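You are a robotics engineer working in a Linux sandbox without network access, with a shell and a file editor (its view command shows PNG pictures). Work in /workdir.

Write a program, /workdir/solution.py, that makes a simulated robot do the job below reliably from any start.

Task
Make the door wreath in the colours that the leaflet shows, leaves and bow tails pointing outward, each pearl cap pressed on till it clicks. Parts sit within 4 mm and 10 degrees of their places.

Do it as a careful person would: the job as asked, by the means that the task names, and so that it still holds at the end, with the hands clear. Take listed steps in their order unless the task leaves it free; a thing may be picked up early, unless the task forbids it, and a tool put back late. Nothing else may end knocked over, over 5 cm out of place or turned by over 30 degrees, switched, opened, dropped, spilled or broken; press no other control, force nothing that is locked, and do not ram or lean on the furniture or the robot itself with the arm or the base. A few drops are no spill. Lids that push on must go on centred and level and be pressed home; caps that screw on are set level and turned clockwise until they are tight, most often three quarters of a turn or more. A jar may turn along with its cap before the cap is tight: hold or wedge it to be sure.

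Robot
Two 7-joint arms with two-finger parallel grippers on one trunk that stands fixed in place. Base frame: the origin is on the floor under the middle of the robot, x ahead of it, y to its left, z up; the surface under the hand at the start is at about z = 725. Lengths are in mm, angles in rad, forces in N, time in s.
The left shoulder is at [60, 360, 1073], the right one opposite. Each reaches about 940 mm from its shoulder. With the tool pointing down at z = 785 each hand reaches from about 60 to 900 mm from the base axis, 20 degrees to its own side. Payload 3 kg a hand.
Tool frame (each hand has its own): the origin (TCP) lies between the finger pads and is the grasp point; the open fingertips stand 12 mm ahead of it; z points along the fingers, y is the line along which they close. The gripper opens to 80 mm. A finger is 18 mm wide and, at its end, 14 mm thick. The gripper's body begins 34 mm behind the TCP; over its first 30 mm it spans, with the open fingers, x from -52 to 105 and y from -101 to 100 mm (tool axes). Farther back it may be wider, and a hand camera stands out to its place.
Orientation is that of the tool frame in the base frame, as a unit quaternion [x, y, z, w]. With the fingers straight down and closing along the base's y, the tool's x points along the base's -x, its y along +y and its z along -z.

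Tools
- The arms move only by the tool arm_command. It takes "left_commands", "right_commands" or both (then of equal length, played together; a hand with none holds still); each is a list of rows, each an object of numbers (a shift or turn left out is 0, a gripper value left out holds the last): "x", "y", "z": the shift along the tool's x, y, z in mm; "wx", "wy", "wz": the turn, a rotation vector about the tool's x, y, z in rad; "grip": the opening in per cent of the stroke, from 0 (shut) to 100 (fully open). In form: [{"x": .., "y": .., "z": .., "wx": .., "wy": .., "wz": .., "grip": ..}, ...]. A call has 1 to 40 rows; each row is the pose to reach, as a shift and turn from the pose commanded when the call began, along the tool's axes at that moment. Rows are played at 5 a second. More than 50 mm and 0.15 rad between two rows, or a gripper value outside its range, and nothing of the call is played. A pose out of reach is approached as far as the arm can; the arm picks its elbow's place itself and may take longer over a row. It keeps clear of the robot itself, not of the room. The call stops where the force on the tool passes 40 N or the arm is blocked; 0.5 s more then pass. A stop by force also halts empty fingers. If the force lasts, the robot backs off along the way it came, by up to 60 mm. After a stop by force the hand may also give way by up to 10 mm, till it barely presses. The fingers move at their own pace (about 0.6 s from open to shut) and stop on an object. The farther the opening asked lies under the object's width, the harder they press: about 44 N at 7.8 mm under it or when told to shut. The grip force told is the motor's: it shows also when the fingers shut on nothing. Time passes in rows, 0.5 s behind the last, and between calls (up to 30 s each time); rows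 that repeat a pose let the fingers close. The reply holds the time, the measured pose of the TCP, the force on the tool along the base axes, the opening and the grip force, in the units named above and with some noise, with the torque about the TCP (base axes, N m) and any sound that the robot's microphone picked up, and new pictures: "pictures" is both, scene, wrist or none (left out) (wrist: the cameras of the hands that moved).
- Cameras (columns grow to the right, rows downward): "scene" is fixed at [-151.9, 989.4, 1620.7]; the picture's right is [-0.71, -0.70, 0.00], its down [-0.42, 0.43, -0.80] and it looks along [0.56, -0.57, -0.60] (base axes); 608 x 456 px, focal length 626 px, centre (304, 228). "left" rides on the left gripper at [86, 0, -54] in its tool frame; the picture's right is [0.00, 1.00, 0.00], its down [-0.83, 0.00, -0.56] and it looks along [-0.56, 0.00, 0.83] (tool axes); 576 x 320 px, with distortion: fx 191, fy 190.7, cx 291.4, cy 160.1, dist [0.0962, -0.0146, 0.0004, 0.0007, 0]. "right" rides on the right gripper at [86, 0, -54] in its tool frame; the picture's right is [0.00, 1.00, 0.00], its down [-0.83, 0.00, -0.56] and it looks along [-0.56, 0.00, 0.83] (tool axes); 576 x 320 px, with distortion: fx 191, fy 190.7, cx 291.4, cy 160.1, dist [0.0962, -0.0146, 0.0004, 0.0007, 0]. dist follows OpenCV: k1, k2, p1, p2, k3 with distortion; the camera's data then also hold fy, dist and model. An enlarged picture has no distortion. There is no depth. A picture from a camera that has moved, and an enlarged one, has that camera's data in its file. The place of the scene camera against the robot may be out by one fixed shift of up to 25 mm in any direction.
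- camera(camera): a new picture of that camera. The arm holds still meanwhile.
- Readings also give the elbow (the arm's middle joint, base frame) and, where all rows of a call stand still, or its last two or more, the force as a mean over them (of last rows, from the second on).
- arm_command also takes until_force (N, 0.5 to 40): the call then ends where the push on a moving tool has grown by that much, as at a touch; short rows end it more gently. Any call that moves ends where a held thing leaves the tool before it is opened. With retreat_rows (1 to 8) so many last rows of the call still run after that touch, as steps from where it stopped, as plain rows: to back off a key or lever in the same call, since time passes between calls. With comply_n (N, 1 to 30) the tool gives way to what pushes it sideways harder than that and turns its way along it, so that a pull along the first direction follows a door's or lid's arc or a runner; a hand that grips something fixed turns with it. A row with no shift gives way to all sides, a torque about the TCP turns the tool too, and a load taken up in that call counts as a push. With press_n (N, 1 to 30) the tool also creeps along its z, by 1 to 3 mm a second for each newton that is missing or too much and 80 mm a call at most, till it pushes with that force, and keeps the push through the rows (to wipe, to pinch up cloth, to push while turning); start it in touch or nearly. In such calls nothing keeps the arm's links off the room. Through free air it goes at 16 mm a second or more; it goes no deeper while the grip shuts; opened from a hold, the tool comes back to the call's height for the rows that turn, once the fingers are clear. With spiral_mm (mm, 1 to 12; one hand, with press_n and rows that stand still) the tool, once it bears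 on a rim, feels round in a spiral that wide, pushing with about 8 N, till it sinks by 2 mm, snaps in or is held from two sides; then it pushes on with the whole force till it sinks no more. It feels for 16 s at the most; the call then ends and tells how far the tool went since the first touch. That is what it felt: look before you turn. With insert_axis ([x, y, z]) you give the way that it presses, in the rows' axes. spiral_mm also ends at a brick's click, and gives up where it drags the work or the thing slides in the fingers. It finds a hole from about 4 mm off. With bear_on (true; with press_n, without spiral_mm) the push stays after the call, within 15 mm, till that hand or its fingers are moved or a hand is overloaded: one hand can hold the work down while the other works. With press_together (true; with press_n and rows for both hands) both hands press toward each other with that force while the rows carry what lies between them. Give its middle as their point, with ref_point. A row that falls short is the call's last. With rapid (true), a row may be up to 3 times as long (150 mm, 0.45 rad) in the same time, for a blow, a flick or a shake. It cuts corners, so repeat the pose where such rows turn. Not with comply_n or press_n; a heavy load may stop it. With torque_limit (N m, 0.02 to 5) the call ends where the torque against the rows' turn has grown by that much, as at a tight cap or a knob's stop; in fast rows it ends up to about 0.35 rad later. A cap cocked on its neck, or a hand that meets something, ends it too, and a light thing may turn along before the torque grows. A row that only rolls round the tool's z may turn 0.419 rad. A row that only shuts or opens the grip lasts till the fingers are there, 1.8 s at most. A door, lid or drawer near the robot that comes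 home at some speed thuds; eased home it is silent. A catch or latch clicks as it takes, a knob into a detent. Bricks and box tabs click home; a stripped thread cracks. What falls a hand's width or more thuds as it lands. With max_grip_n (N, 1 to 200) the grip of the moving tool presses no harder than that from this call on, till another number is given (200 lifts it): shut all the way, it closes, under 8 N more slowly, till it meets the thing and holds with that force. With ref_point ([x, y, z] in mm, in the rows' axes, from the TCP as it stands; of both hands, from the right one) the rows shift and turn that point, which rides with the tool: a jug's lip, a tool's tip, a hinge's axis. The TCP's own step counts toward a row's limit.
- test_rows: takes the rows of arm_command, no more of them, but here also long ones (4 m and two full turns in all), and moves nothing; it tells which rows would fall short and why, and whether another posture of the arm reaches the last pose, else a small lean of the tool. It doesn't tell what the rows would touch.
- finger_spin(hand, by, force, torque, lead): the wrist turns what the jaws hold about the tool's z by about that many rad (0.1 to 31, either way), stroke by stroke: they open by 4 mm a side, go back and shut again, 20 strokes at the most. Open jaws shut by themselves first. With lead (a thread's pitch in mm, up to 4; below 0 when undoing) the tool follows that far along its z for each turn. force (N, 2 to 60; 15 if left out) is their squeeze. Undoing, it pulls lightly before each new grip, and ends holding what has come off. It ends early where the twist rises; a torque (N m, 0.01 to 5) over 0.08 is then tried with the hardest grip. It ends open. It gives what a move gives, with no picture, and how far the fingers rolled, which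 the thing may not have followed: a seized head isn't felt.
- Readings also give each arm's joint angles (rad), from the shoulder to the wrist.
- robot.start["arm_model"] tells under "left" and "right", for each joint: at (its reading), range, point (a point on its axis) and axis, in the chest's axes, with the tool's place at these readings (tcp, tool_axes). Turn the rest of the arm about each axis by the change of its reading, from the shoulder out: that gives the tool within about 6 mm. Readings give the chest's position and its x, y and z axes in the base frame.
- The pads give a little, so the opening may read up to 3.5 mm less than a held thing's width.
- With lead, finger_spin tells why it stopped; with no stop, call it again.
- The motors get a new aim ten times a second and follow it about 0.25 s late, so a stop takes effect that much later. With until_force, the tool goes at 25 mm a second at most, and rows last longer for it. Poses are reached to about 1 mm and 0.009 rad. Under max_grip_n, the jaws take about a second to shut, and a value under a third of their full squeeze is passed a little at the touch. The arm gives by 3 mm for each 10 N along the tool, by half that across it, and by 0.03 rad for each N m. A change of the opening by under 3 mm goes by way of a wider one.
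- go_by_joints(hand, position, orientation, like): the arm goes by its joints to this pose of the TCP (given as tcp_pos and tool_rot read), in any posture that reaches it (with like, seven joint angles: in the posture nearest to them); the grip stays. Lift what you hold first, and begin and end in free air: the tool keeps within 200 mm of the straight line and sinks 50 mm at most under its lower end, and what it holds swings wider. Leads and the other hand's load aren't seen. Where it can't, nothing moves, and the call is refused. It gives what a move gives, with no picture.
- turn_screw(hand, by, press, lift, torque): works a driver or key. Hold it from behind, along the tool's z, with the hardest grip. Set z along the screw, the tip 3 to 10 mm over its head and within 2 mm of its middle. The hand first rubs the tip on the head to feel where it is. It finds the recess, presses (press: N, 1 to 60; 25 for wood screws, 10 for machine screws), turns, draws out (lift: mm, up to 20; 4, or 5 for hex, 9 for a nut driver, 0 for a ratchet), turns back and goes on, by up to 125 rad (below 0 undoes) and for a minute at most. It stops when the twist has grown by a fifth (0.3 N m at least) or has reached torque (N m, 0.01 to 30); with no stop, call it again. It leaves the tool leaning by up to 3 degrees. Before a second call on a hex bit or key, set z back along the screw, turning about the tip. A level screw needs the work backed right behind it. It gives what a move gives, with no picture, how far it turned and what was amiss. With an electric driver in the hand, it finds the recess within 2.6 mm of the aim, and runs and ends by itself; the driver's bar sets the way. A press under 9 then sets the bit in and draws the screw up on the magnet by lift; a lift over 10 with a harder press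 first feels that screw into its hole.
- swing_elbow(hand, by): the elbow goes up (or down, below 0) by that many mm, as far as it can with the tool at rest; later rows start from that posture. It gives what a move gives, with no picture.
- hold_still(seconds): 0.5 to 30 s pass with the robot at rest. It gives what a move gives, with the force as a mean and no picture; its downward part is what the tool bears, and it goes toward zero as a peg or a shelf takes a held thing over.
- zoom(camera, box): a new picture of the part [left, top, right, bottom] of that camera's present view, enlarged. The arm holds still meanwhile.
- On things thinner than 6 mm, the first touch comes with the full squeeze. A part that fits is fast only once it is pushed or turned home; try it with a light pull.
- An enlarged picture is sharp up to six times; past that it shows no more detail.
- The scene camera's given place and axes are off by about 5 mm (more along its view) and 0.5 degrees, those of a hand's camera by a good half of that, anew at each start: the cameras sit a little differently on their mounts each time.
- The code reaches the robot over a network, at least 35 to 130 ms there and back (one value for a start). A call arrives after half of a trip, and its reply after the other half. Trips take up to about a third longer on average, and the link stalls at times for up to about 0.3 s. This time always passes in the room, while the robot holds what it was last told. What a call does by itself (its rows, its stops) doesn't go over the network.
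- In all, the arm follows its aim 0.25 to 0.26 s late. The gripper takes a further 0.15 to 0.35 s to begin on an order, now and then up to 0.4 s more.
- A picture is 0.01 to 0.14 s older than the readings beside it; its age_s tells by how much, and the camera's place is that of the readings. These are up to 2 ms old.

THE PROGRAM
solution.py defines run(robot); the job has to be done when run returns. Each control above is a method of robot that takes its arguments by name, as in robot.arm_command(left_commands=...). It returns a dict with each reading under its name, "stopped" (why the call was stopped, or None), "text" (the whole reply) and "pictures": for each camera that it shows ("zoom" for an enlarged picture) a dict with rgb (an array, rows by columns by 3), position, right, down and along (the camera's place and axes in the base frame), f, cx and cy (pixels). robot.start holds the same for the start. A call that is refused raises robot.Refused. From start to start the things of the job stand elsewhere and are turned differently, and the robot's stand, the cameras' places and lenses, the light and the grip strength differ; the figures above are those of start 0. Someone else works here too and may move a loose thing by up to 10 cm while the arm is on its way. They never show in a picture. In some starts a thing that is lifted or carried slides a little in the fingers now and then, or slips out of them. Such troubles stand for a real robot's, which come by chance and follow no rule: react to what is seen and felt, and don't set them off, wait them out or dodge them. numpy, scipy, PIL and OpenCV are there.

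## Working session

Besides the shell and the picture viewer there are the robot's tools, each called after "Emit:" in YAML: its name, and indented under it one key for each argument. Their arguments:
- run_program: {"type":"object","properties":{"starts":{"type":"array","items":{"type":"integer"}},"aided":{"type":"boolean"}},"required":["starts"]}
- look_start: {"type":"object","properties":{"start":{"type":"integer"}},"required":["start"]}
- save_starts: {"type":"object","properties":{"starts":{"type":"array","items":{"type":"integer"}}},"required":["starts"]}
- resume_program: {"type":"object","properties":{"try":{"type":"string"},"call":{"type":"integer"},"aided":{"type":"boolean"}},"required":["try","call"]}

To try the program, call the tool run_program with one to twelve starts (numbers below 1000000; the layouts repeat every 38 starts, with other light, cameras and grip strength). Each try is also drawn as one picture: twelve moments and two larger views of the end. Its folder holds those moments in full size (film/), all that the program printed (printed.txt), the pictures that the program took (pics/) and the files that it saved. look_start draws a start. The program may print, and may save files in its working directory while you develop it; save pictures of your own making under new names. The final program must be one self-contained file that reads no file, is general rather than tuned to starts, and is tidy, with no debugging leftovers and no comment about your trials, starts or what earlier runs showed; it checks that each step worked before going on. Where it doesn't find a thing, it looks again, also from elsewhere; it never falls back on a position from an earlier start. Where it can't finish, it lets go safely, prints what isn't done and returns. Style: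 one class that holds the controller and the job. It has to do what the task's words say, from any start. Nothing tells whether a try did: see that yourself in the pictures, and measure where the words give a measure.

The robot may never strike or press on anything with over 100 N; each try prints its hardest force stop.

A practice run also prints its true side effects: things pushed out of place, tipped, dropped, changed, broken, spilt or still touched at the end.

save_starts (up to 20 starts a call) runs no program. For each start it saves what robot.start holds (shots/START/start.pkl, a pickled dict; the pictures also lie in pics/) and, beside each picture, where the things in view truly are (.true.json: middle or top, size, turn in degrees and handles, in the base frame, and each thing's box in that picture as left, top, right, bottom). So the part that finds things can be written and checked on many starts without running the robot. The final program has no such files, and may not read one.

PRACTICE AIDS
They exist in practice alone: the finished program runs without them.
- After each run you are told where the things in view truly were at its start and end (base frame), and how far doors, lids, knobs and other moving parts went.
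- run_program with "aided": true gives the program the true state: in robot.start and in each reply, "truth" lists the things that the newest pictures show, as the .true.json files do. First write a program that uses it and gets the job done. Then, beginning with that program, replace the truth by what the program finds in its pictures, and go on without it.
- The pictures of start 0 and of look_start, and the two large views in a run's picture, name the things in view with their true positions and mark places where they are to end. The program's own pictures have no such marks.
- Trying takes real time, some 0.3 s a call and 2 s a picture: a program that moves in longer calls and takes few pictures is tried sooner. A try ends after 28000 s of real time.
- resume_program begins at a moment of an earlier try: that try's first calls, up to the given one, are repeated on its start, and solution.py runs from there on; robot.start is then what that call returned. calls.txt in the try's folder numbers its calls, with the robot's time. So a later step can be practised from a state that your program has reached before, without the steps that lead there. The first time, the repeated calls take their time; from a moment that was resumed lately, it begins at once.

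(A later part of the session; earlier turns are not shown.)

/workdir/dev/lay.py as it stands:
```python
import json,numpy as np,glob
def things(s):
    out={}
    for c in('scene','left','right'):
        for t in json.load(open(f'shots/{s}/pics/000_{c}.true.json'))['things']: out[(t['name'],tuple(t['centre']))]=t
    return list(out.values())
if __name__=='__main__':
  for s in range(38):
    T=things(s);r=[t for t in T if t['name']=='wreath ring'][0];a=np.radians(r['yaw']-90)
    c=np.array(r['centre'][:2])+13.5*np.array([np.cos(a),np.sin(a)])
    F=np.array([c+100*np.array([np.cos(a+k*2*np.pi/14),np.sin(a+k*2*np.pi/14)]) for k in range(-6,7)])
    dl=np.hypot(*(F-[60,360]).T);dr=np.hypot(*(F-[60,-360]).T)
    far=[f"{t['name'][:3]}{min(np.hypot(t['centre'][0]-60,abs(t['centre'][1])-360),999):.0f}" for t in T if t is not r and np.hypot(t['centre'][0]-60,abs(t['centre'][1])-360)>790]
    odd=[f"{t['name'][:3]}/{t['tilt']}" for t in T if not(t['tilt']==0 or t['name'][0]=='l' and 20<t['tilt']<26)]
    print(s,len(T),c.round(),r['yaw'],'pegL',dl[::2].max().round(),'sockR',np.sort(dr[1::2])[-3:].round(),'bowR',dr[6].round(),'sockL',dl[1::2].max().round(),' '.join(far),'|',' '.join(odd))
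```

```bash
cd /workdir; sed -n 241,470p dev/src/e_job.py; cat dev/build.py; cat dev/trace.py
```

```text
            if self.slide(hand, shift(z=form.entry + 4) @ home, until_force=4) < 1:
                self.slide(hand, shift(z=-1.5) @ home, step=1.2, until_force=4)
                self.press_home(spot, home)
            if self.snapped or (self.tool(hand) - home)[2, 3] < 3.5:
                spot.pose, spot.clicked = np.linalg.inv(self.ring) @ plan.target @ turn("x", -form.droop), self.snapped
                if spot.colour == "white":
                    self.slide(hand, shift(z=1.2) @ self.aims[hand])
                return self.lay_down(6 if spot.colour == "white" else PLAY - 2)
            self.slide(hand, shift(z=HOVER) @ home)
        spot.pose = spot.seat
        raise RuntimeError("it doesn't go in")

    def press_home(self, spot, home):
        """Pushes the held part down as long as it gives; where it sticks high up, it feels round for the way in."""
        hand, pearl, short = self.held.hand, spot.colour == "white", np.inf
        for _ in range(3):
            before, short = short, (self.tool(hand) - home)[2, 3]
            stuck = before - short < 0.7
            if self.snapped or (stuck and short < 3.5) or (not pearl and short < 1.5):
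                return
            self.push(hand, 14 if pearl else 8, **({"spiral_mm": 4} if stuck else {}))

    def click_pearl(self, spot):
        """Presses a pearl cap that stands on its peg home with the shut fingertips."""
        yaw, lean = grid(range(0, 360, 30), (0, -15, 15)).T
        top = self.ring @ spot.seat @ shift(z=FORMS[spot.colour].corners[:, 2].max())
        hand, tool, joints = self.reach_for(top @ turn("ZY", yaw, lean) @ DOWN @ shift(z=-12))
        self.set_opening(hand, 0)
        self.travel(hand, shift(z=15) @ tool, joints)
        self.snapped = self.checked = False
        self.slide(hand, shift(z=-1) @ tool, step=1.2, until_force=4)
        self.push(hand, 20)
        spot.clicked = self.snapped or (self.tool(hand) - tool)[2, 3] < 1.5
        self.withdraw(hand)
        if not spot.clicked:
            raise RuntimeError("it doesn't click")

    def doubt_pearls(self):
        """Takes the pearl caps near the hands as no longer clicked home."""
        for spot in self.places:
            if min(np.linalg.norm((self.ring @ spot.seat - self.tool(hand))[:3, 3]) for hand in HANDS) < 70:
                spot.clicked = False

    def make_room(self, spot):
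        """Draws the ring back by its hanger's side if the leaflet leaves the hand no room over a place."""
        options = FORMS[spot.colour].grasps
        upright = tilt(options.poses) < 11
        tools, heights = spot.seat @ options.poses[upright], ndimage.maximum_filter(self.surroundings, 3)
        rooms = [self.working_room(self.ring @ shift(y=-back) @ tools, options.widths[upright], heights).max()
                 for back in range(41)]
        if rooms[0] > 1 or max(rooms) <= 1:
            return
        back = np.argmax(np.minimum(rooms, 8))
        hand, tool, joints = self.reach_for(self.ring @ shift(0, -58, 17) @ turn("z", np.array([0, 180])) @ DOWN)
        way = -self.ring[:3, 1]
        self.set_opening(hand, 0)
        self.travel(hand, shift(z=STANDOFF) @ tool, joints)
        self.ring_measured = False
        if self.slide(hand, tool, until_force=5) < 2:
            short = self.slide(hand, shift(*way * (back + 7)) @ tool, step=2, until_force=15)
            self.ring = shift(*way * max(back - short, 0)) @ self.ring
            self.slide(hand, shift(*way * -6) @ self.aims[hand])
        self.withdraw(hand)
        self.update_heights()
        self.measure_ring()

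    def check_place(self, view, spot):
        """Ticks off a place if a picture shows its part sitting well there; otherwise it is left in doubt."""
        start, before, spot.pose = self.ring @ spot.pose, spot.pose, None
        spread = [2, 2, 2] + [0 if spot.colour == "white" else 4] * 3
        fit = self.align([view], self.bodies(spot.colour), start, spread, 5, self.screens(start[:3, 3]))
        spot.pose, spot.filled = before, False
        if (spot.clicked or spot.colour != "white") and fit.share > 0.5 and self.sits_at(spot, fit.pose):
            self.fill(spot, fit.pose)
        return spot.filled

    def fill(self, spot, pose):
        """Ticks off a place."""
        spot.filled, spot.pose = True, np.linalg.inv(self.ring) @ pose
        self.forget_parts_at(spot)

    def forget_parts_at(self, spot):
        point = self.part_at(spot).point
        self.loose = [part for part in self.loose
                      if part.colour != spot.colour or np.linalg.norm((part.point - point)[:2]) > 25]
        self.update_heights()

    # ---- the job ----

    def free_places(self, colour):
        """The places of a colour that are still to be filled; a pearl goes only on top of a blossom."""
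        bare = [spot.step for spot in self.places if not spot.filled and KINDS[spot.colour] == "blossom"]
        return [spot for spot in self.places
                if spot.colour == colour and not spot.filled and not (colour == "white" and spot.step in bare)]

    def get_ready(self):
        """Empties the hands and renews whatever isn't known any more."""
        if self.held:
            self.put_down(self.held.origin, self.held.origin_joints)
        if not (self.map_is_fresh and self.calibrated):
            self.survey()
        if not self.calibrated:
            self.calibrate_cameras()
        if not self.ring_measured:
            self.measure_ring()
        if not self.places:
            self.read_leaflet()

    def free_part(self, part, places):
        """For a part that is hemmed in: a plan once its neighbours are measured, or a neighbour to move away."""
        near = [other for other in self.loose if 0 < np.linalg.norm(other.point - part.point) < 110]
        near.sort(key=lambda other: np.linalg.norm(other.point - part.point))
        near = [other for other in near if other.pose is not None or self.locate(other)]
        for candidate in [part] + near if near else []:
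            plan = self.plan(candidate, places if candidate is part else [])
            if plan:
                return candidate, plan
        part.pose = None
        raise RuntimeError("no hand can take it")

    def next_part(self, colour, places):
        """The part to see to: one whose place is in doubt, else the loose one with the fewest setbacks."""
        for spot in places:
            if spot.pose is not None:
                self.forget_parts_at(spot)
                spot.pose = None
                self.loose.append(self.part_at(spot))
                return self.loose[-1]
        parts = [part for part in self.loose if part.colour == colour]
        if not parts:
            self.map_is_fresh = False
            raise RuntimeError("none is in sight")
        return min(parts, key=lambda part: (len(self.setbacks_of(part)), part.likeness < 0.9,
                                            np.linalg.norm(part.point - self.ring[:3, 3])))

    def move_a_part(self, colour):
        """Takes one loose part of a colour to the wreath, or a step nearer to it."""
        places = self.free_places(colour)
        if colour == "red" and places[0].pose is None:
            self.make_room(places[0])
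        part = self.next_part(colour, places)
        self.setbacks.append(Record(colour=colour, point=part.point, tool=np.zeros((4, 4))))
        if part.pose is None and not self.locate(part):
            self.map_is_fresh = False
            raise RuntimeError("it isn't where it was")
        spot = next((spot for spot in places if self.sits_at(spot, part.pose)), None)
        if spot is None:
            self.carry(part, places)
        else:
            self.fill(spot, part.pose)
            if colour == "white" and not spot.clicked:
                spot.filled = False
                self.click_pearl(spot)
        self.setbacks.pop()

    def carry(self, part, places):
        """Picks a part up, takes it to a place on the wreath or to a better spot, and looks whether it is home."""
        plan = self.plan(part, places)
        if plan is None:
            part, plan = self.free_part(part, places)
        self.setbacks[-1].tool = part.pose @ plan.grasp
        self.pick(part, plan)
        if plan.place is None:
            part.moves += 1
            self.put_down(plan.target @ plan.grasp, plan.joints, 2 * PLAY)
        else:
            self.insert(plan)
            view = self.close_view(plan.hand, part.point, 60)
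            self.follow_ring([view])
            if not self.check_place(view, plan.place):
                raise RuntimeError("it doesn't seem to be home")

    def inspect(self):
        """Looks the wreath over; a place that doesn't look right is left in doubt, to be seen to again."""
        points = np.array([(self.ring @ fitting(step))[:3, 3] + [0, 0, 25] for step in (0, 3, 6, -6, -3)])
        views = [self.look(self.handiest(point), point, 80, (160, 220), along=(0.4, 0, -0.9)) for point in points]
        self.follow_ring(views)
        for spot in self.places:
            if spot.filled and KINDS[spot.colour] != "blossom":
                nearest = np.argsort(np.linalg.norm(points - self.part_at(spot).point, axis=1))[:2]
                any(self.check_place(views[index], spot) for index in nearest)
        self.checked = True

    def clear_hands(self):
        """Sets down whatever is still held right where it is, and parks the arms."""
        if self.held:
            hand = self.held.hand
            self.slide(hand, shift(z=TABLE - self.tool(hand)[2, 3]) @ self.aims[hand], until_force=4)
            self.lay_down()
        for hand in HANDS:
            self.park(hand)

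    def attempt(self, name, *actions):
        """Runs some actions in turn; tells whether all went well."""
        try:
            for action in actions:
                action()
            return True
        except (RuntimeError, self.robot.Refused) as trouble:
            print(f"{name}: {trouble}")
            return False

    def fill_places(self):
        """Fills the free places colour by colour, and moves on when many attempts in a row have filled none."""
        for colour in dict.fromkeys(spot.colour for spot in self.places):
            patience = PATIENCE
            while patience and (places := self.free_places(colour)):
                self.attempt(f"{colour} {KINDS[colour]}", self.get_ready, lambda: self.move_a_part(colour))
                patience = PATIENCE if any(spot.filled for spot in places) else patience - 1

    def make_wreath(self):
        """Fills the places, then checks the whole wreath and puts right what is amiss."""
        ready = any(self.attempt("getting ready", self.get_ready) for _ in range(4))
        self.fill_places()
        for _ in range(3):
            if ready and not self.checked:
                self.attempt("checking the wreath", self.get_ready, self.inspect)
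                self.fill_places()
        any(self.attempt("clearing the hands", self.clear_hands) for _ in range(2))
        missing = [f"{spot.colour} {KINDS[spot.colour]}" for spot in self.places if not spot.filled]
        missing += [] if self.checked else ["the last check" if ready else "the whole wreath"]
        print("Not done: " + ", ".join(missing) if missing else "The wreath is done.")


def run(robot):
    WreathMaker(robot).make_wreath()
import sys
def source(): return ''.join(open(f'/workdir/dev/src/{n}.py').read()+('\n' if n[0] in 'bcd' else '') for n in('a_head','a_init','b_motion','c_vision','d_plan','e_job'))
if __name__=='__main__':
    s=source()
    if len(sys.argv)>1: s+=open('/workdir/dev/trace.py').read()
    open('/workdir/solution.py','w').write(s);compile(s,'s','exec');print(len(s.splitlines()),'lines')


# ---- development trace ----
import pickle, time, os, sys, traceback, resource
np.set_printoptions(suppress=True, precision=1, linewidth=220)
_T = open('trace.txt', 'w'); _S = Record(n=0, truth=[], k=0, t0=time.process_time(), rng=np.random.default_rng(), inject=0.0); os.makedirs('fits', exist_ok=True)
def _t(*a): print(*a, file=_T, flush=True)
def _p(T): return '%s y%.0f t%.0f' % (T[:3, 3], np.degrees(np.arctan2(T[1, 0], T[0, 0])), np.degrees(np.arccos(np.clip(T[2, 2], -1, 1))))
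def _d(a, b): o = offset(a, b); return np.r_[o[:3], np.degrees(o[3:])]
def _wrap(name):
    def deco(f):
        old = getattr(WreathMaker, name); setattr(WreathMaker, name, lambda self, *a, **k: f(old, self, *a, **k))
    return deco
class _Robot:
    def __init__(self, robot): self._r = robot; self.start = robot.start; self.Refused = robot.Refused
    def __getattr__(self, name):
        def f(**k):
            _S.n += 1; w = _S.w
            try: r = getattr(self._r, name)(**k)
            except Exception as e: _t('  #%d' % _S.n, name, 'REFUSED', e); raise
            if 'truth' in r and r['truth']: _S.truth = r['truth']
            h = k.get('hand') or ('left' if 'left_commands' in k else 'right' if 'right_commands' in k else None)
            heard = [l for l in r['text'].splitlines() if 'heard' in l]
            who = [f.name for f in traceback.extract_stack() if f.name not in ('<lambda>', '_', 'call', 'f')][-2:]
            if who[0] == 'push' and not h: h = _S.h
            _S.h = h
            if name == 'arm_command' or r['stopped'] or heard or (h and w.holds(h)):
                if h: _t('  #%d' % _S.n, '/'.join(who), h[0], np.array(r[h + '_tcp_pos']), 'F', np.array(r[h + '_contact_force']), 'w', r[h + '_grip_width'], r['stopped'] or '', *heard)
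                else: _t('  #%d' % _S.n, name, *heard)
            if 'like' in k and (r['stopped'] or np.abs(np.array(r[h + '_joint angles']) - k['like']).max() > 0.45): _t('     POSTURE #%d' % _S.n, w.joints(h), np.array(k['like']), np.array(r[h + '_joint angles']), np.array(k['position']))
            if 'press_n' in k: _t('     dt %.1f' % (r['clock'] - w.readings['clock']), [l for l in r['text'].splitlines() if not l.startswith(('left_', 'right_', 'clock', 'chest', 'heard'))])
            return r
        return f
@_wrap('__init__')
def _(old, self, robot): _S.w = self; old(self, _Robot(robot))
def _overlay(self, views, bodies, pose, tag, screens=()):
    ims = []
    for v in views[-3:]:
        im = v.rgb.copy(); e = self.edges(v, moved(pose, bodies), 1.5, screens)
        for p, f, g in zip(self.project(v, e.points)[0], e.found, e.gaps): cv2.circle(im, tuple(int(round(x)) for x in p), 1, (0, 255, 255) if f and abs(g) < .7 else (255, 0, 255), -1)
        ims.append(im)
    _S.k += 1; cv2.imwrite('fits/%03d_%s.jpg' % (_S.k, tag), np.hstack(ims)[:, :, ::-1])
def _dump(self, views, **k):
    vs = [Record(**{**{a: b for a, b in vars(v).items() if a not in ('scores', 'rgb', 'hidden')}, 'png': cv2.imencode('.png', v.rgb)[1], 'hid': np.packbits(v.hidden)}) for v in views]
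    pickle.dump({**dict(views=vs, wb=self.white_balance, me=self.mount_errors, ring=self.ring, places=self.places, truth=_S.truth), **k}, open('fits/%03d.pkl' % _S.k, 'wb'))
def _truth(colour, pose):
    pts = FORMS[colour].corners; mid = place(pose, ((pts.min(0) + pts.max(0)) / 2)[None])[0]
    ts = sorted([t for t in _S.truth if np.linalg.norm(mid - t['centre']) < 15 and KINDS[colour] in t['name']], key=lambda t: np.linalg.norm(mid - t['centre']))
    return ' truth-fit %s y%s t%s' % (ts[0]['centre'] - mid, ts[0]['yaw'], ts[0]['tilt']) if ts else ''
@_wrap('align')
def _(old, self, views, bodies, pose, spread, reach=5.0, screens=()):
    r = old(self, views, bodies, pose, spread, reach, screens); who = sys._getframe(2).f_code.co_name
    if who not in ('fit_part', 'fit_pearl', '<listcomp>'):
        _overlay(self, views, bodies, r.pose, who, screens); _dump(self, views, bodies=bodies, pose=pose, spread=spread, reach=reach, screens=screens)
        _t('  fit', _S.k, who, 'q%.2f' % r.share, _d(pose, r.pose), _truth(bodies[0][1], r.pose @ self.held.pose if who == 'measure_held' else r.pose) if who != 'follow_ring' else '')
    return r
@_wrap('measure_held')
def _(old, self):
    old(self)
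    if _S.inject and getattr(self.held, 'tested', 0) == 0 and _S.rng.random() < _S.inject:
        a = _S.rng.uniform(0, 6.28); d = _S.rng.uniform(2, 3.5) * np.array([np.cos(a), np.sin(a)]); self.held.pose = shift(*d) @ self.held.pose; _t('  INJECT', d)
    self.held.tested = 1
@_wrap('fit_part')
def _(old, self, views, colour, point):
    r = old(self, views, colour, point); _overlay(self, views, self.bodies(colour), shift(*point) if r is None else r.pose, 'locate'); _dump(self, views, colour=colour, point=point)
    _t('  fit', _S.k, 'locate', colour, point, 'q%.2f' % (r.share if r else 0), *(() if r is None else (_p(r.pose), 'low %.1f' % place(r.pose, FORMS[colour].corners)[:, 2].min(), _truth(colour, r.pose))))
    return r
@_wrap('plan')
def _(old, self, part, places):
    r = old(self, part, places)
    if r is None or r.place is None or r.cost > 3: pickle.dump({k: v for k, v in vars(self).items() if k in ('ring', 'places', 'boards', 'surroundings', 'tabletop', 'leaflet', 'wall', 'setbacks')} | dict(loose=[Record(**{a: b for a, b in vars(p).items() if a not in ('views', 'form')}, me=p is part) for p in self.loose]), open('fits/%03d_plan.pkl' % _S.k, 'wb'))
    _t('PLAN', '#%d' % _S.n, part.colour, 'NONE' if r is None else '%s to %s cost %.1f w %.0f tilt %.0f/%.0f grasp %s target %s' % (r.hand, r.place.step if r.place else 'RELAY', r.cost, r.width, tilt(part.pose @ r.grasp), tilt(r.target @ r.grasp), _p(r.grasp), _p(r.target)))
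    return r
@_wrap('take_stock')
def _(old, self):
    old(self); _t('STOCK #%d' % _S.n, _p(self.ring), 'leaflet', _p(self.leaflet), 'wall', None if self.wall is None else _p(self.wall), [sum(p.colour == c for p in self.loose) for c in KINDS], *[self.mount_errors[h] * [1, 1, 1, 57, 57, 57] for h in HANDS])
    _S.k += 1; _dump(self, self.overviews, leaflet=self.leaflet, wall=self.wall)
    im = np.repeat(np.clip((self.map_heights() - TABLE) * 5, 0, 255).astype(np.uint8)[..., None], 3, 2); cv2.imwrite('fits/%03d_map.png' % _S.k, im[::-1, ::-1])
@_wrap('attempt')
def _(old, self, name, *actions):
    def act():
        try:
            for action in actions: action()
        except Exception as e: _t('TROUBLE #%d' % _S.n, name + ':', e, [f.name for f in traceback.extract_tb(e.__traceback__) if f.name not in ('<lambda>', '_', 'act', 'f')]); raise
    r = old(self, name, act); _t('-- #%d' % _S.n, name, r, 'clock %.0f cpu %.0f rss %d' % (self.readings['clock'], time.process_time() - _S.t0, resource.getrusage(0).ru_maxrss >> 10)); return r
```

```bash
cd /workdir; ls runs | tail -15; ls runs/025_start227; cat runs/025_start227/printed.txt; head -40 runs/025_start227/trace.txt | cut -c1-220
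```

```text
023_start21
023_start96
024_start21
024_start96
025_start118
025_start120
025_start122
025_start134
025_start204
025_start227
025_start235
025_start238
025_start242
025_start249
025_start45
calls.txt
film
film.png
fits
pics
printed.txt
solution.py
trace.txt
getting ready: the ring doesn't look as expected
The wreath is done.
  fit 1 fit_leaflet q0.20 [ 5.1 -3.1  0.  -0.  -0.   0.1] 
STOCK #48 [478. 136. 725.] y-89 t0 leaflet [849.1 128.9 725. ] y0 t0 wall [ 500. -508.  725.] y-90 t0 [6, 1, 6, 2, 2, 2] [0. 0. 0. 0. 0. 0.] [0. 0. 0. 0. 0. 0.]
TROUBLE #95 getting ready: the ring doesn't look as expected ['get_ready', 'calibrate_cameras']
-- #95 getting ready False clock 142 cpu 6 rss 278
STOCK #143 [470.  86. 725.] y-90 t0 leaflet [849.1 128.9 725. ] y0 t0 wall [ 500. -508.  725.] y-90 t0 [6, 1, 6, 2, 2, 2] [ 2.9  0.5 -0.4 -0.1 -0.   0.1] [-0.6 -1.  -1.4 -0.1  0.1 -0. ]
  fit 4 fit_leaflet q0.21 [ 0.5 -0.6  0.  -0.  -0.  -0.1] 
STOCK #187 [472.1  85.4 725. ] y-89 t0 leaflet [849.6 128.3 725. ] y-0 t0 wall [ 500. -508.  725.] y-90 t0 [6, 1, 6, 2, 2, 2] [ 2.1 -0.8  0.8 -0.2  0.   0.2] [ 0.  -1.1 -1.2 -0.2 -0.1  0.1]
-- #190 getting ready True clock 280 cpu 13 rss 319
  fit 6 locate green [596.8 -44.5 737. ] q0.92 [590.7 -27.5 736.7] y-169 t11 low 724.7 
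PLAN #196 green right to -3 cost 0.3 w 14 tilt 6/5 grasp [-0.  -0.8 18.1] y90 t175 target [495.9 -11.7 750.4] y-166 t0
  #197 pick/set_opening r [ 390.5 -319.7 1169.7] F [0.1 0.1 0.9] w 26.3 
  fit 7 pick q0.89 [ 0.  -0.1  0.3 -0.4  0.3 -0. ] 
  fit 8 pick q0.93 [ 0.1  0.3  0.8 -0.   0.   0. ] 
  #203 pick/slide r [592.2 -30.2 754.4] F [ 0.  -0.4 -0.3] w 26.3 
  #204 <genexpr>/set_opening r [592.2 -30.2 754.3] F [ 0.7  1.3 -0.3] w 13.4 
  #205 lift/slide r [591.4 -30.4 800.3] F [-0.2 -0.5 -0.5] w 13.4 
  #206 travel/swing r [495.9 -11.6 803.5] F [-0.4 -0.6 -0.1] w 13.4 
  fit 9 measure_held q1.00 [-0.4  0.1  0.1 -0.2  0.1  0.5] 
  fit 10 follow_ring q0.89 [-0.1 -0.   0.   0.   0.   0. ] 
  #211 insert/slide r [496.8 -11.4 785. ] F [ 0.5 -0.2 -0.3] w 13.4 
  #212 insert/slide r [496.3 -11.4 768.2] F [0.5 0.  0.2] w 13.4 stopped in row 16 (right hand): the force on the tool changed by as much as was asked; the commanded pose now lies on the row's line, as far along as the t
  #213 let_go/set_opening r [496.3 -11.4 768.2] F [0.3 0.  0.1] w 23.4 
  #214 withdraw/slide r [496.1  -8.1 812.5] F [-0.7 -0.4  0.1] w 23.4 
  fit 11 follow_ring q0.92 [ 0.4  0.2 -0.   0.   0.   0. ] 
  fit 12 check_place q0.92 [-0.4  0.9  1.3 -0.4  0.5 -0. ] 
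-- #216 green leaf True clock 325 cpu 15 rss 319
  fit 13 locate green [ 540.9 -223.7  737. ] q0.99 [ 522.4 -217.1  744.3] y-113 t22 low 732.5 
PLAN #222 green right to 1 cost 0.4 w 14 tilt 17/5 grasp [-0.  -0.8 18.1] y90 t175 target [561.7 130.  750.4] y-63 t0
  #223 pick/set_opening r [ 525.5 -219.7  804.6] F [-0.2  0.7  0.4] w 26.4 
  fit 14 pick q0.99 [-0.  -0.1  0.2 -0.3  0.1  0.1] 
  fit 15 pick q1.00 [-0.   0.2  0.4 -0.   0.   0. ] 
  #227 pick/slide r [ 528.4 -219.2  761.4] F [-0.3 -0.1  0. ] w 26.4 
  #228 <genexpr>/set_opening r [ 528.4 -219.2  761.4] F [ 0.2 -0.6  0.4] w 13.3 
  #229 lift/slide r [ 528.7 -220.5  806.1] F [-0.7  0.1 -0.3] w 13.3 
  #230 travel/swing r [561.8 128.8 803.1] F [ 0.   0.1 -0.1] w 13.3 
  fit 16 measure_held q0.99 [-0.8  0.1  0.6 -0.3  0.4  0.3] 
  fit 17 follow_ring q0.80 [-0.5 -0.4  0.  -0.  -0.   0.1] 
  #235 insert/slide r [561.  130.8 784.8] F [-0.4  0.2  0. ] w 13.3 
  #236 insert/slide r [562.  130.2 768.7] F [-0.2  0.4 -0.6] w 13.3 stopped in row 16 (right hand): the force on the tool changed by as much as was asked; the commanded pose now lies on the row's line, as far along as th
  #237 let_go/set_opening r [562.  130.2 768.8] F [-0.4  0.5 -0.6] w 23.5 
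```

```bash
cd /workdir; python dev/sm.py 025 | cut -c1-220 | head -90
```

```text
025_start118 19 plain; #669 clearing the hands True clock 1131 cpu 44 rss 335
gre #101 r-3 c3.3 t19/10 i | gre #125 l5 ipp | gre #183 rRELAY c11.7 t24/61 | pin #281 l-2 !#289 the grip is 31 mm wide | che C153:.48 C154:.56
025_start120 18 plain; #687 clearing the hands True clock 1170 cpu 45 rss 323
gre #154 rRELAY c4.1 t25/27 | gre #199 r1 c4.3 t16/20 i | gre !#243 none is in sight | gre SURVEY #296 l-3 i | pin #347 l-2 ipp | whi #592 l-6 i H124:.55 H125:.53 H126:.54 H127:.38 H128:.57/3.5p*
025_start122 18 plain; #646 clearing the hands True clock 1049 cpu 43 rss 327
gre #150 r5 c6.3 t37/30 i | gre #175 r-5 c2.9 t8/30 ip | yel #309 l4 c3.1 t0/0 ip | whi #413 lRELAY c9.5 t19/50 | whi #548 l6 Q#551 i H123:.25 H124:.50 H125:.41 H126:.30/3.1 H127:.46/2.6p*
025_start134 20 plain; #745 clearing the hands True clock 1277 cpu 53 rss 324
gre #102 rRELAY c19.3 t10/10 | gre #120 lRELAY c13.3 t20/65 | gre #166 lRELAY c9.8 t30/45 !#176 the grip is 0 mm wide | gre #211 rRELAY c6.0 t22/21 | gre #303 lRELAY c18.7 t30/55 | pur #482 l6 c2.1 t20/20 i | whi #595 lR
025_start204 17 plain; #770 clearing the hands True clock 1295 cpu 55 rss 334
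gre #152 lRELAY c17.6 t24/61 !#160 the fingers met something on the way in | gre #168 r-1 c4.6 t29/20 i | gre #218 r-5 c2.3 t3/25 ip | gre #246 rRELAY c18.8 t10/10 | gre #266 rRELAY c21.9 t10/10 | gre #287 rRELAY c21.6 t
025_start227 17 plain; #721 clearing the hands True clock 1180 cpu 46 rss 319
get fit_leaflet1:.20 SURVEY !#95 the ring doesn't look as expected | get SURVEY fit_leaflet4:.21 SURVEY | gre #298 r5 c3.4 t24/10 i | whi #538 l4 i H102:.65/3.0 H103:.29 H104:.68/3.6p* | whi #654 l6 i H132:.57 H133:.26 H
025_start235 18 plain; #658 clearing the hands True clock 1062 cpu 43 rss 328
gre #185 r-1 c3.4 t24/10 i | gre #239 rRELAY c3.8 t28/27 | pin #283 l-2 ipp | whi #474 l2 i H102:.51 H103:.38 H104:.50 H105:.39 H106:.52p* | red #615 r0 ipp
025_start238 17 plain; #779 clearing the hands True clock 1238 cpu 56 rss 320
gre #211 r-1 ipp | pin #300 l-2 P55:.29 P56:.00 !#304 it isn't where it was | yel #364 l4 Q#372 !#375 it slipped in the fingers | yel SURVEY #430 l4 ip | whi #538 lRELAY c12.6 t19/30 | whi #558 lRELAY c12.5 t18/30 | whi 
025_start242 20 plain; #676 clearing the hands True clock 1106 cpu 45 rss 318
gre #155 rRELAY c18.7 t10/10 | gre #175 rRELAY c13.2 t20/65 | gre #225 r5 c4.7 t30/20 ip | che C151:.16 C153:.32
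025_start249 19 plain; #721 clearing the hands True clock 1209 cpu 48 rss 335
gre #126 l-5 c3.5 t25/10 i | gre #203 rRELAY c3.7 t23/22 | gre #248 rRELAY c5.4 t10/10 | pin #317 l-2 c3.8 t31/30 i | whi #529 l-6 P117:.33 P118:.00 !#533 it isn't where it was | whi L133:.15 L134:.15 L135:.18 !#598 it i
025_start45 17 plain; #686 clearing the hands True clock 1163 cpu 47 rss 325
gre #181 r-1 c3.4 t23/10 i | gre #235 rRELAY c3.8 t28/27 | pur #405 l6 ipp R90:.55 | whi #436 l-4 ip* <pop> !#458 it doesn't seem to be home | whi* CLICK | whi | whi #483 l-2 ip R106:.55 !#505 it doesn't seem to be home 
```

View /workdir/runs/025_start227/film.png

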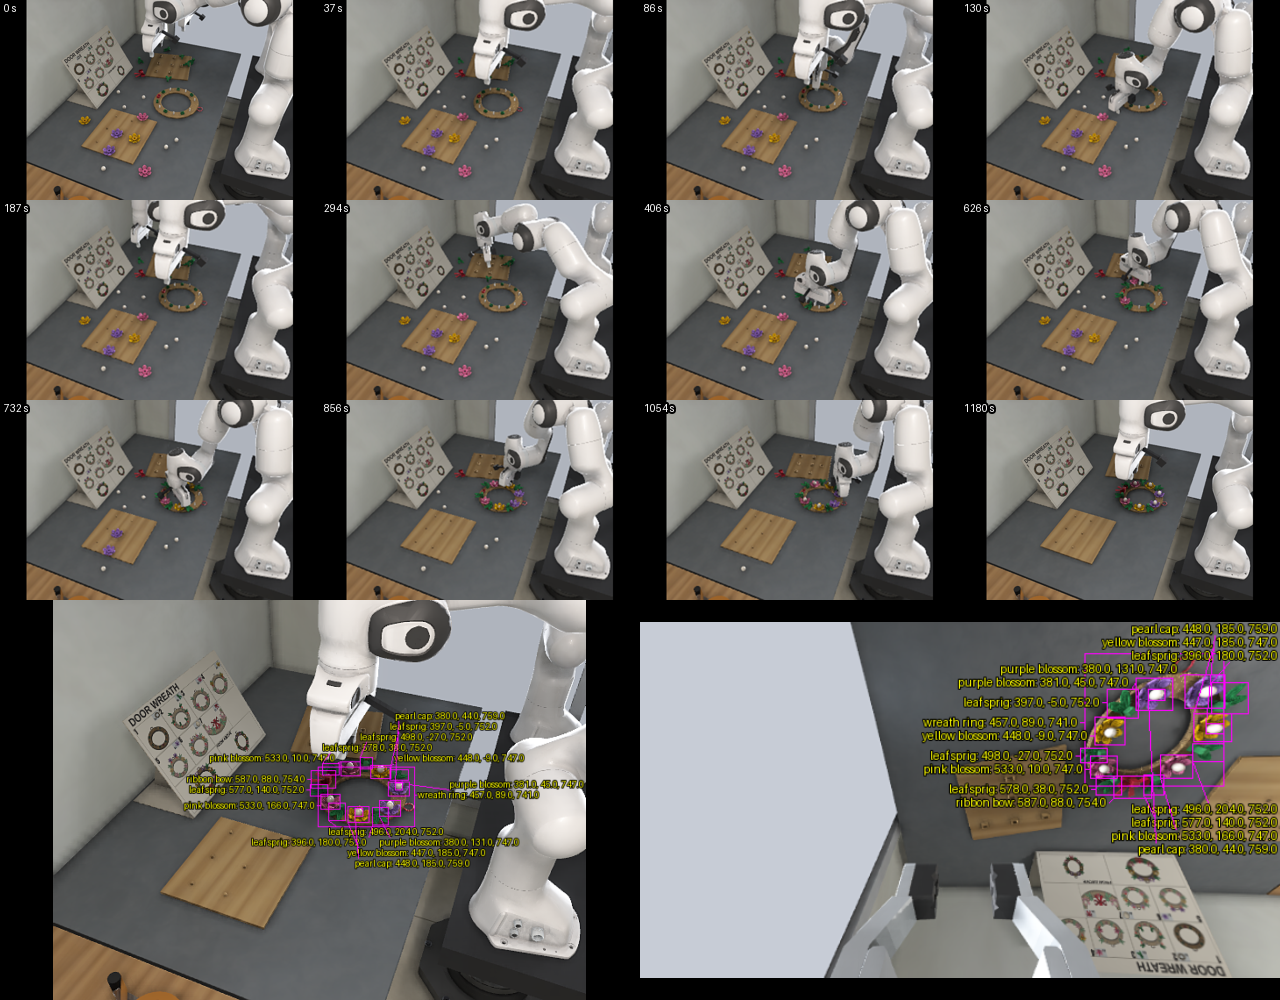

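```bash
cd /workdir; python dev/build.py; awk 'length>120{print FILENAME": "FNR": "length": "$0}' dev/src/*.py; python -m pyflakes solution.py 2>&1 | head; python - <<'E'
import ast,re
s=open('/workdir/solution.py').read()
t=ast.parse(s)
names=[n.name for n in ast.walk(t) if isinstance(n,ast.FunctionDef)]
names+=[x.id for n in t.body if isinstance(n,ast.Assign) for x in n.targets if isinstance(x,ast.Name)]
for n in names:
    c=len(re.findall(r'\b'+n+r'\b',s))
    if c<2: print('unused',n)
attrs=set(re.findall(r'self\.(\w+)',s))
for a in attrs:
    if len(re.findall(r'\.'+a+r'\b',s))<2 and a not in names: print('attr once',a)
print([n.name for n in ast.walk(t) if isinstance(n,ast.FunctionDef) and not ast.get_docstring(n)])
E
```

```text
1651 lines
dev/src/c_vision.py: 37: 121:                 hulls.append((np.linalg.norm(seen.mean(0)), piece[order], pixels[order], LOOKS.index(colour) + 1, index))
dev/src/c_vision.py: 187: 121:                 for lean, step in ((25, 120), (80, 40), (115, 40), (150, 72), (180, 360)) for yaw in range(0, 360, step)]
dev/src/d_plan.py: 4: 121:         return [place(self.ring @ spot.pose, FORMS[spot.colour].points) for spot in self.places if spot.pose is not None]
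dev/src/d_plan.py: 59: 125:         costs = options.costs[index] + (tilt(tools) / 45) ** 2 + np.exp(-room.clip(0) / 1.5) + np.sqrt(-room.clip(max=0)) * 2
dev/src/d_plan.py: 185: 121:         plans = [self.plan_seating(part, options, places, heights) for options in picks if places and len(options.costs)]
dev/src/e_job.py: 40: 121:         """Takes the ground between the things of the job as free table; the hands keep higher the farther they stray."""
dev/src/e_job.py: 99: 123:             views.append(self.look("left", place(sheet, np.array([[0, 105, 55]]))[0], 60, (240, 320), views, sheet[:3, 0]))
dev/src/e_job.py: 214: 121:         view = self.close_view(held.hand, place(self.tool(held.hand) @ held.pose, form.middle[None])[0], form.radius + 8)
python3.13: No module named pyflakes
unused run
unused __init__
['block', 'lathe', 'tab', 'leaf_shape', 'bow_shape', 'blossom_shape', 'pearl_shape', 'finger_pieces', 'moved', 'run', '__init__', 'tool', 'joints', 'opening', 'shoulder', 'holds', 'park', 'camera_pose', 'make_view', 'settle', 'wide_view', 'sample', 'bodies', 'held_bodies', 'seated_clouds', 'set_pose', 'resting_pose', 'withdraw', 'forget_parts_at']
```

```bash
cd /workdir; cat dev/mock.py; cat dev/ed.py; cat dev/sm.py
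```

```text
"""kinematic dry run of the whole job: real maps, oracle vision"""
import sys;sys.path.insert(0,'/workdir/dev')
from off import *
from lay import things
import re,collections,traceback
R=S.Record;COL={'leaf':'green','ribb':'red','pear':'white','pink':'pink','yell':'yellow','purp':'purple'}
def sources():
    src={}
    for f in FILES: src[int(f.split('start')[1][:-8])]=f
    for d in sorted(glob.glob('runs/01[2-9]_*')+glob.glob('runs/0[2-9]*')):
        maps=sorted(glob.glob(d+'/fits/00[12]_map.png'))
        if maps and not d.endswith('017_start45'): src[int(d.split('start')[1])%38]=maps[-1].replace('_map.png','.pkl')
    return src
class Bot:
    class Refused(Exception): pass
    def __init__(s,start): s.start=start;s.n=0;s.r=dict(start);s.r['text']='';s.r['stopped']=None;s.legs=0
    def put(s,h,j):
        P=s.w.arm_frames(h,j[None])[0][0];s.r[h+'_joint angles']=j;s.r[h+'_tcp_pos']=P[:3,3];s.r[h+'_tool_rot']=S.Rotation.from_matrix(P[:3,:3]).as_quat();s.r[h+'_contact_force']=[0,0,0]
    def go_by_joints(s,hand,position,orientation,like):
        s.legs+=1;j=np.array(like);P=s.w.arm_frames(hand,j[None])[0][0]
        if np.linalg.norm(P[:3,3]-position)>1: print('   unreachable',hand,np.round(position),j);raise s.Refused('x')
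        s.put(hand,j);return s.r
    def arm_command(s,**k):
        h='left' if 'left_commands' in k else 'right';row=k[h+'_commands'][-1]
        if 'grip' in row: s.r[h+'_grip_width']=row['grip']*.8 or s.width
        elif row:
            P=s.w.tool(h)@S.twist([row[a] for a in('x','y','z','wx','wy','wz')]);j,st=s.w.solve_arm(h,P[None],s.w.joints(h));s.put(h,j[0])
            if np.linalg.norm(s.r[h+'_tcp_pos']-P[:3,3])>3: print('   short %.0f'%np.linalg.norm(s.r[h+'_tcp_pos']-P[:3,3]),[f.name for f in traceback.extract_stack()][-5:-3])
        s.r['text']='heard: snap' if 'press_n' in k else '';return s.r
    def hold_still(s,**k): return s.r
def run(n,f):
    bot=Bot(pickle.load(open(f'shots/{n}/start.pkl','rb')));w=bot.w=S.WreathMaker(bot);out=[]
    w.wide_view=lambda h:None;w.close_view=lambda *a:R(tool=w.tool(a[0]))
    if f:
        if f.endswith('log.pkl'): o,_=load(f)
        else: o,d=restore(f);o.overviews=d['views'];o.draw_layers();o.find_backdrop()
    class Stop(Exception): pass
    def draw():
        if not f: raise Stop
        w.layers=o.layers;w.fit_leaflet=lambda:setattr(w,"leaflet",o.leaflet)
    w.balance_colours=lambda:None;w.draw_layers=draw;w.calibrate=lambda v:1;w.follow_ring=lambda *a:None;w.measure_held=lambda:None;w.blossom_order=lambda v:['pink','yellow','purple']
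    w.align=lambda views,bodies,pose,*a:R(pose=pose,share=1);T=things(n);moved={}
    def fit(views,c,point):
        for q in moved.get(c,[]):
            if np.linalg.norm(S.place(q,S.FORMS[c].middle[None])[0]-point)<5: return R(pose=q,share=1)
        t=min([t for t in T if COL.get(t['name'][:4])==c]+[dict(centre=[0,0,0])],key=lambda t:np.linalg.norm(point-t['centre']))
        if np.linalg.norm(point-t['centre'])>25: t=dict(centre=np.r_[point[:2],w.boards[w.cells(point)].clip(0,733)+9],yaw=0)
        form=S.FORMS[c];Q=S.turn('z',t['yaw']+{'red':180,'green':0}.get(c,30))@form.rests[0];pts=form.corners;mid=(pts.min(0)+pts.max(0))/2
        return R(pose=S.shift(*(t['centre']-S.place(Q,mid[None])[0]))@Q,share=1)
    w.fit_part=fit
    def wrap(name,g): old=getattr(w,name);setattr(w,name,lambda *a,**k:g(old,*a,**k))
    def pick(old,part,plan):
        bot.width=plan.width-.8;(plan.place is None or plan.cost>2.5) and out.append('%s:%s%s(%.1f)'%(part.colour[0],plan.hand[0],plan.place.step if plan.place else 'R',plan.cost));old(part,plan)
    def lay(old,*a): h=w.held;moved.setdefault(h.part.colour,[]).append(w.tool(h.hand)@h.pose);old(*a)
    def route(old,*a):
        r=old(*a)
        if r[1]>0 and sys._getframe(2).f_code.co_name=='travel': out.append('risk%.1f@%s%s'%(r[1],sys._getframe(3).f_code.co_name,w.arm_frames(a[0],a[1][None])[0][0,:3,3].round()))
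        return r
    def stock(old):
        keep=w.loose;old()
        if w.places: w.loose=keep;w.update_heights()
    wrap('pick',pick);wrap('lay_down',lay);wrap('route',route);wrap('take_stock',stock);t0=time.time()
    try: w.make_wreath()
    except Stop:
        for k in range(2):
            try: w.survey()
            except Stop: pass
    import resource;print(n,"rss%d"%(resource.getrusage(0).ru_maxrss>>10),"legs",bot.legs,'%.0fs'%(time.time()-t0),' '.join(out),flush=True)
if __name__=='__main__':
    src=sources()
    for n in map(int,sys.argv[1:]): run(n,src.get(n))
def sub(p,*pairs):
    p='/workdir/dev/src/'+p+'.py';s=open(p).read()
    for a,b in zip(pairs[::2],pairs[1::2]):
        assert a in s,a
        s=s.replace(a,b)
    open(p,'w').write(s)
def between(p,a,b,new):
    p='/workdir/dev/src/'+p+'.py';s=open(p).read();i=s.index(a);j=s.index(b,i) if b else len(s)
    open(p,'w').write(s[:i]+new+s[j:])
import sys,re,glob
def summary(d):
    out=[];cur="";last="   none";now=""
    for l in open(d+'/trace.txt'):
        prev,l=now,l.rstrip();now=l
        if l.startswith('STOCK'): cur+=' SURVEY'
        elif l.startswith('PLAN'):
            m=re.match(r'PLAN (#\d+) (\w+) (\w)\w+ to (\S+) cost (\S+) w (\d+) tilt (\S+)',l)
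            cur+=' %s %s%s'%m.group(1,3,4)+(' c%s t%s'%m.group(5,7) if float(m[5])>2 else '') if m else ' NONE'
        elif l.startswith('  fit'):
            m=re.match(r'  fit (\d+) (\w+).* q(\d\.\d\d)',l);k={'locate':'L','pick':'P','measure_held':'H','follow_ring':'R','check_place':'C'}.get(m[2],m[2])
            if k=='H' and not cur.endswith(' i') and not re.search(r' H\d+:\S+$',cur): cur+=' i'
            v=re.search(r'q\d\.\d\d \[([^\]]*)\]',l);big=v and k in'HRC' and max(abs(float(x)) for x in v[1].split()[:3])
            if float(m[3])<.6 or big and big>2.5: cur+=' %s%s:%s'%(k,m[1],m[3][1:])+('/%.1f'%big if big and big>2.5 else '')
        elif 'INJECT' in l: cur+=' INJ'
        elif 'POSTURE' in l: cur+=' Q'+l.split()[1]
        elif 'passed its limit' in l and not l.startswith('TROUBLE'): cur+=' F40'+l.split()[0]
        elif 'lift/slide' in l and 'lift/slide' in prev: cur+=' DRAW'
        elif 'press_home/push' in l: cur+='p'+('*' if 'snap' in l else '')
        elif 'click_pearl/push' in l: cur+=' CLICK'+('*' if 'snap' in l else '')
        elif 'make_room/set_op' in l: cur+=' PULL'
        elif l.startswith('TROUBLE'): cur+=' !'+re.sub(r' [a-z ]+:','',l[8:].split(' [')[0],count=1)[:70]
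        elif 'heard' in l: cur+='*' if 'snap' in l else ' <%s>'%l.split('heard')[-1][2:22]
        elif l.startswith('--'):
            m=re.match(r'-- #\d+ (\w+) .*(True|False)',l);out.append(m[1][:3]+cur);cur='';last=l
    return out,last
if __name__=='__main__':
    for a in sys.argv[1:]:
        for d in sorted(glob.glob('/workdir/runs/'+a.replace('/','_start')+('' if '/' in a else '_*'))):
            out,last=summary(d);plain=[l for l in out if re.fullmatch(r'(\w{3} #\d+ [lr]-?\d (i|ip\*?|i\*)|get \S+ SURVEY \S+ SURVEY|che|cle)',l)]
            print(d[14:],len(plain),'plain;',last[3:]);print(' | '.join(l for l in out if l not in plain))
```

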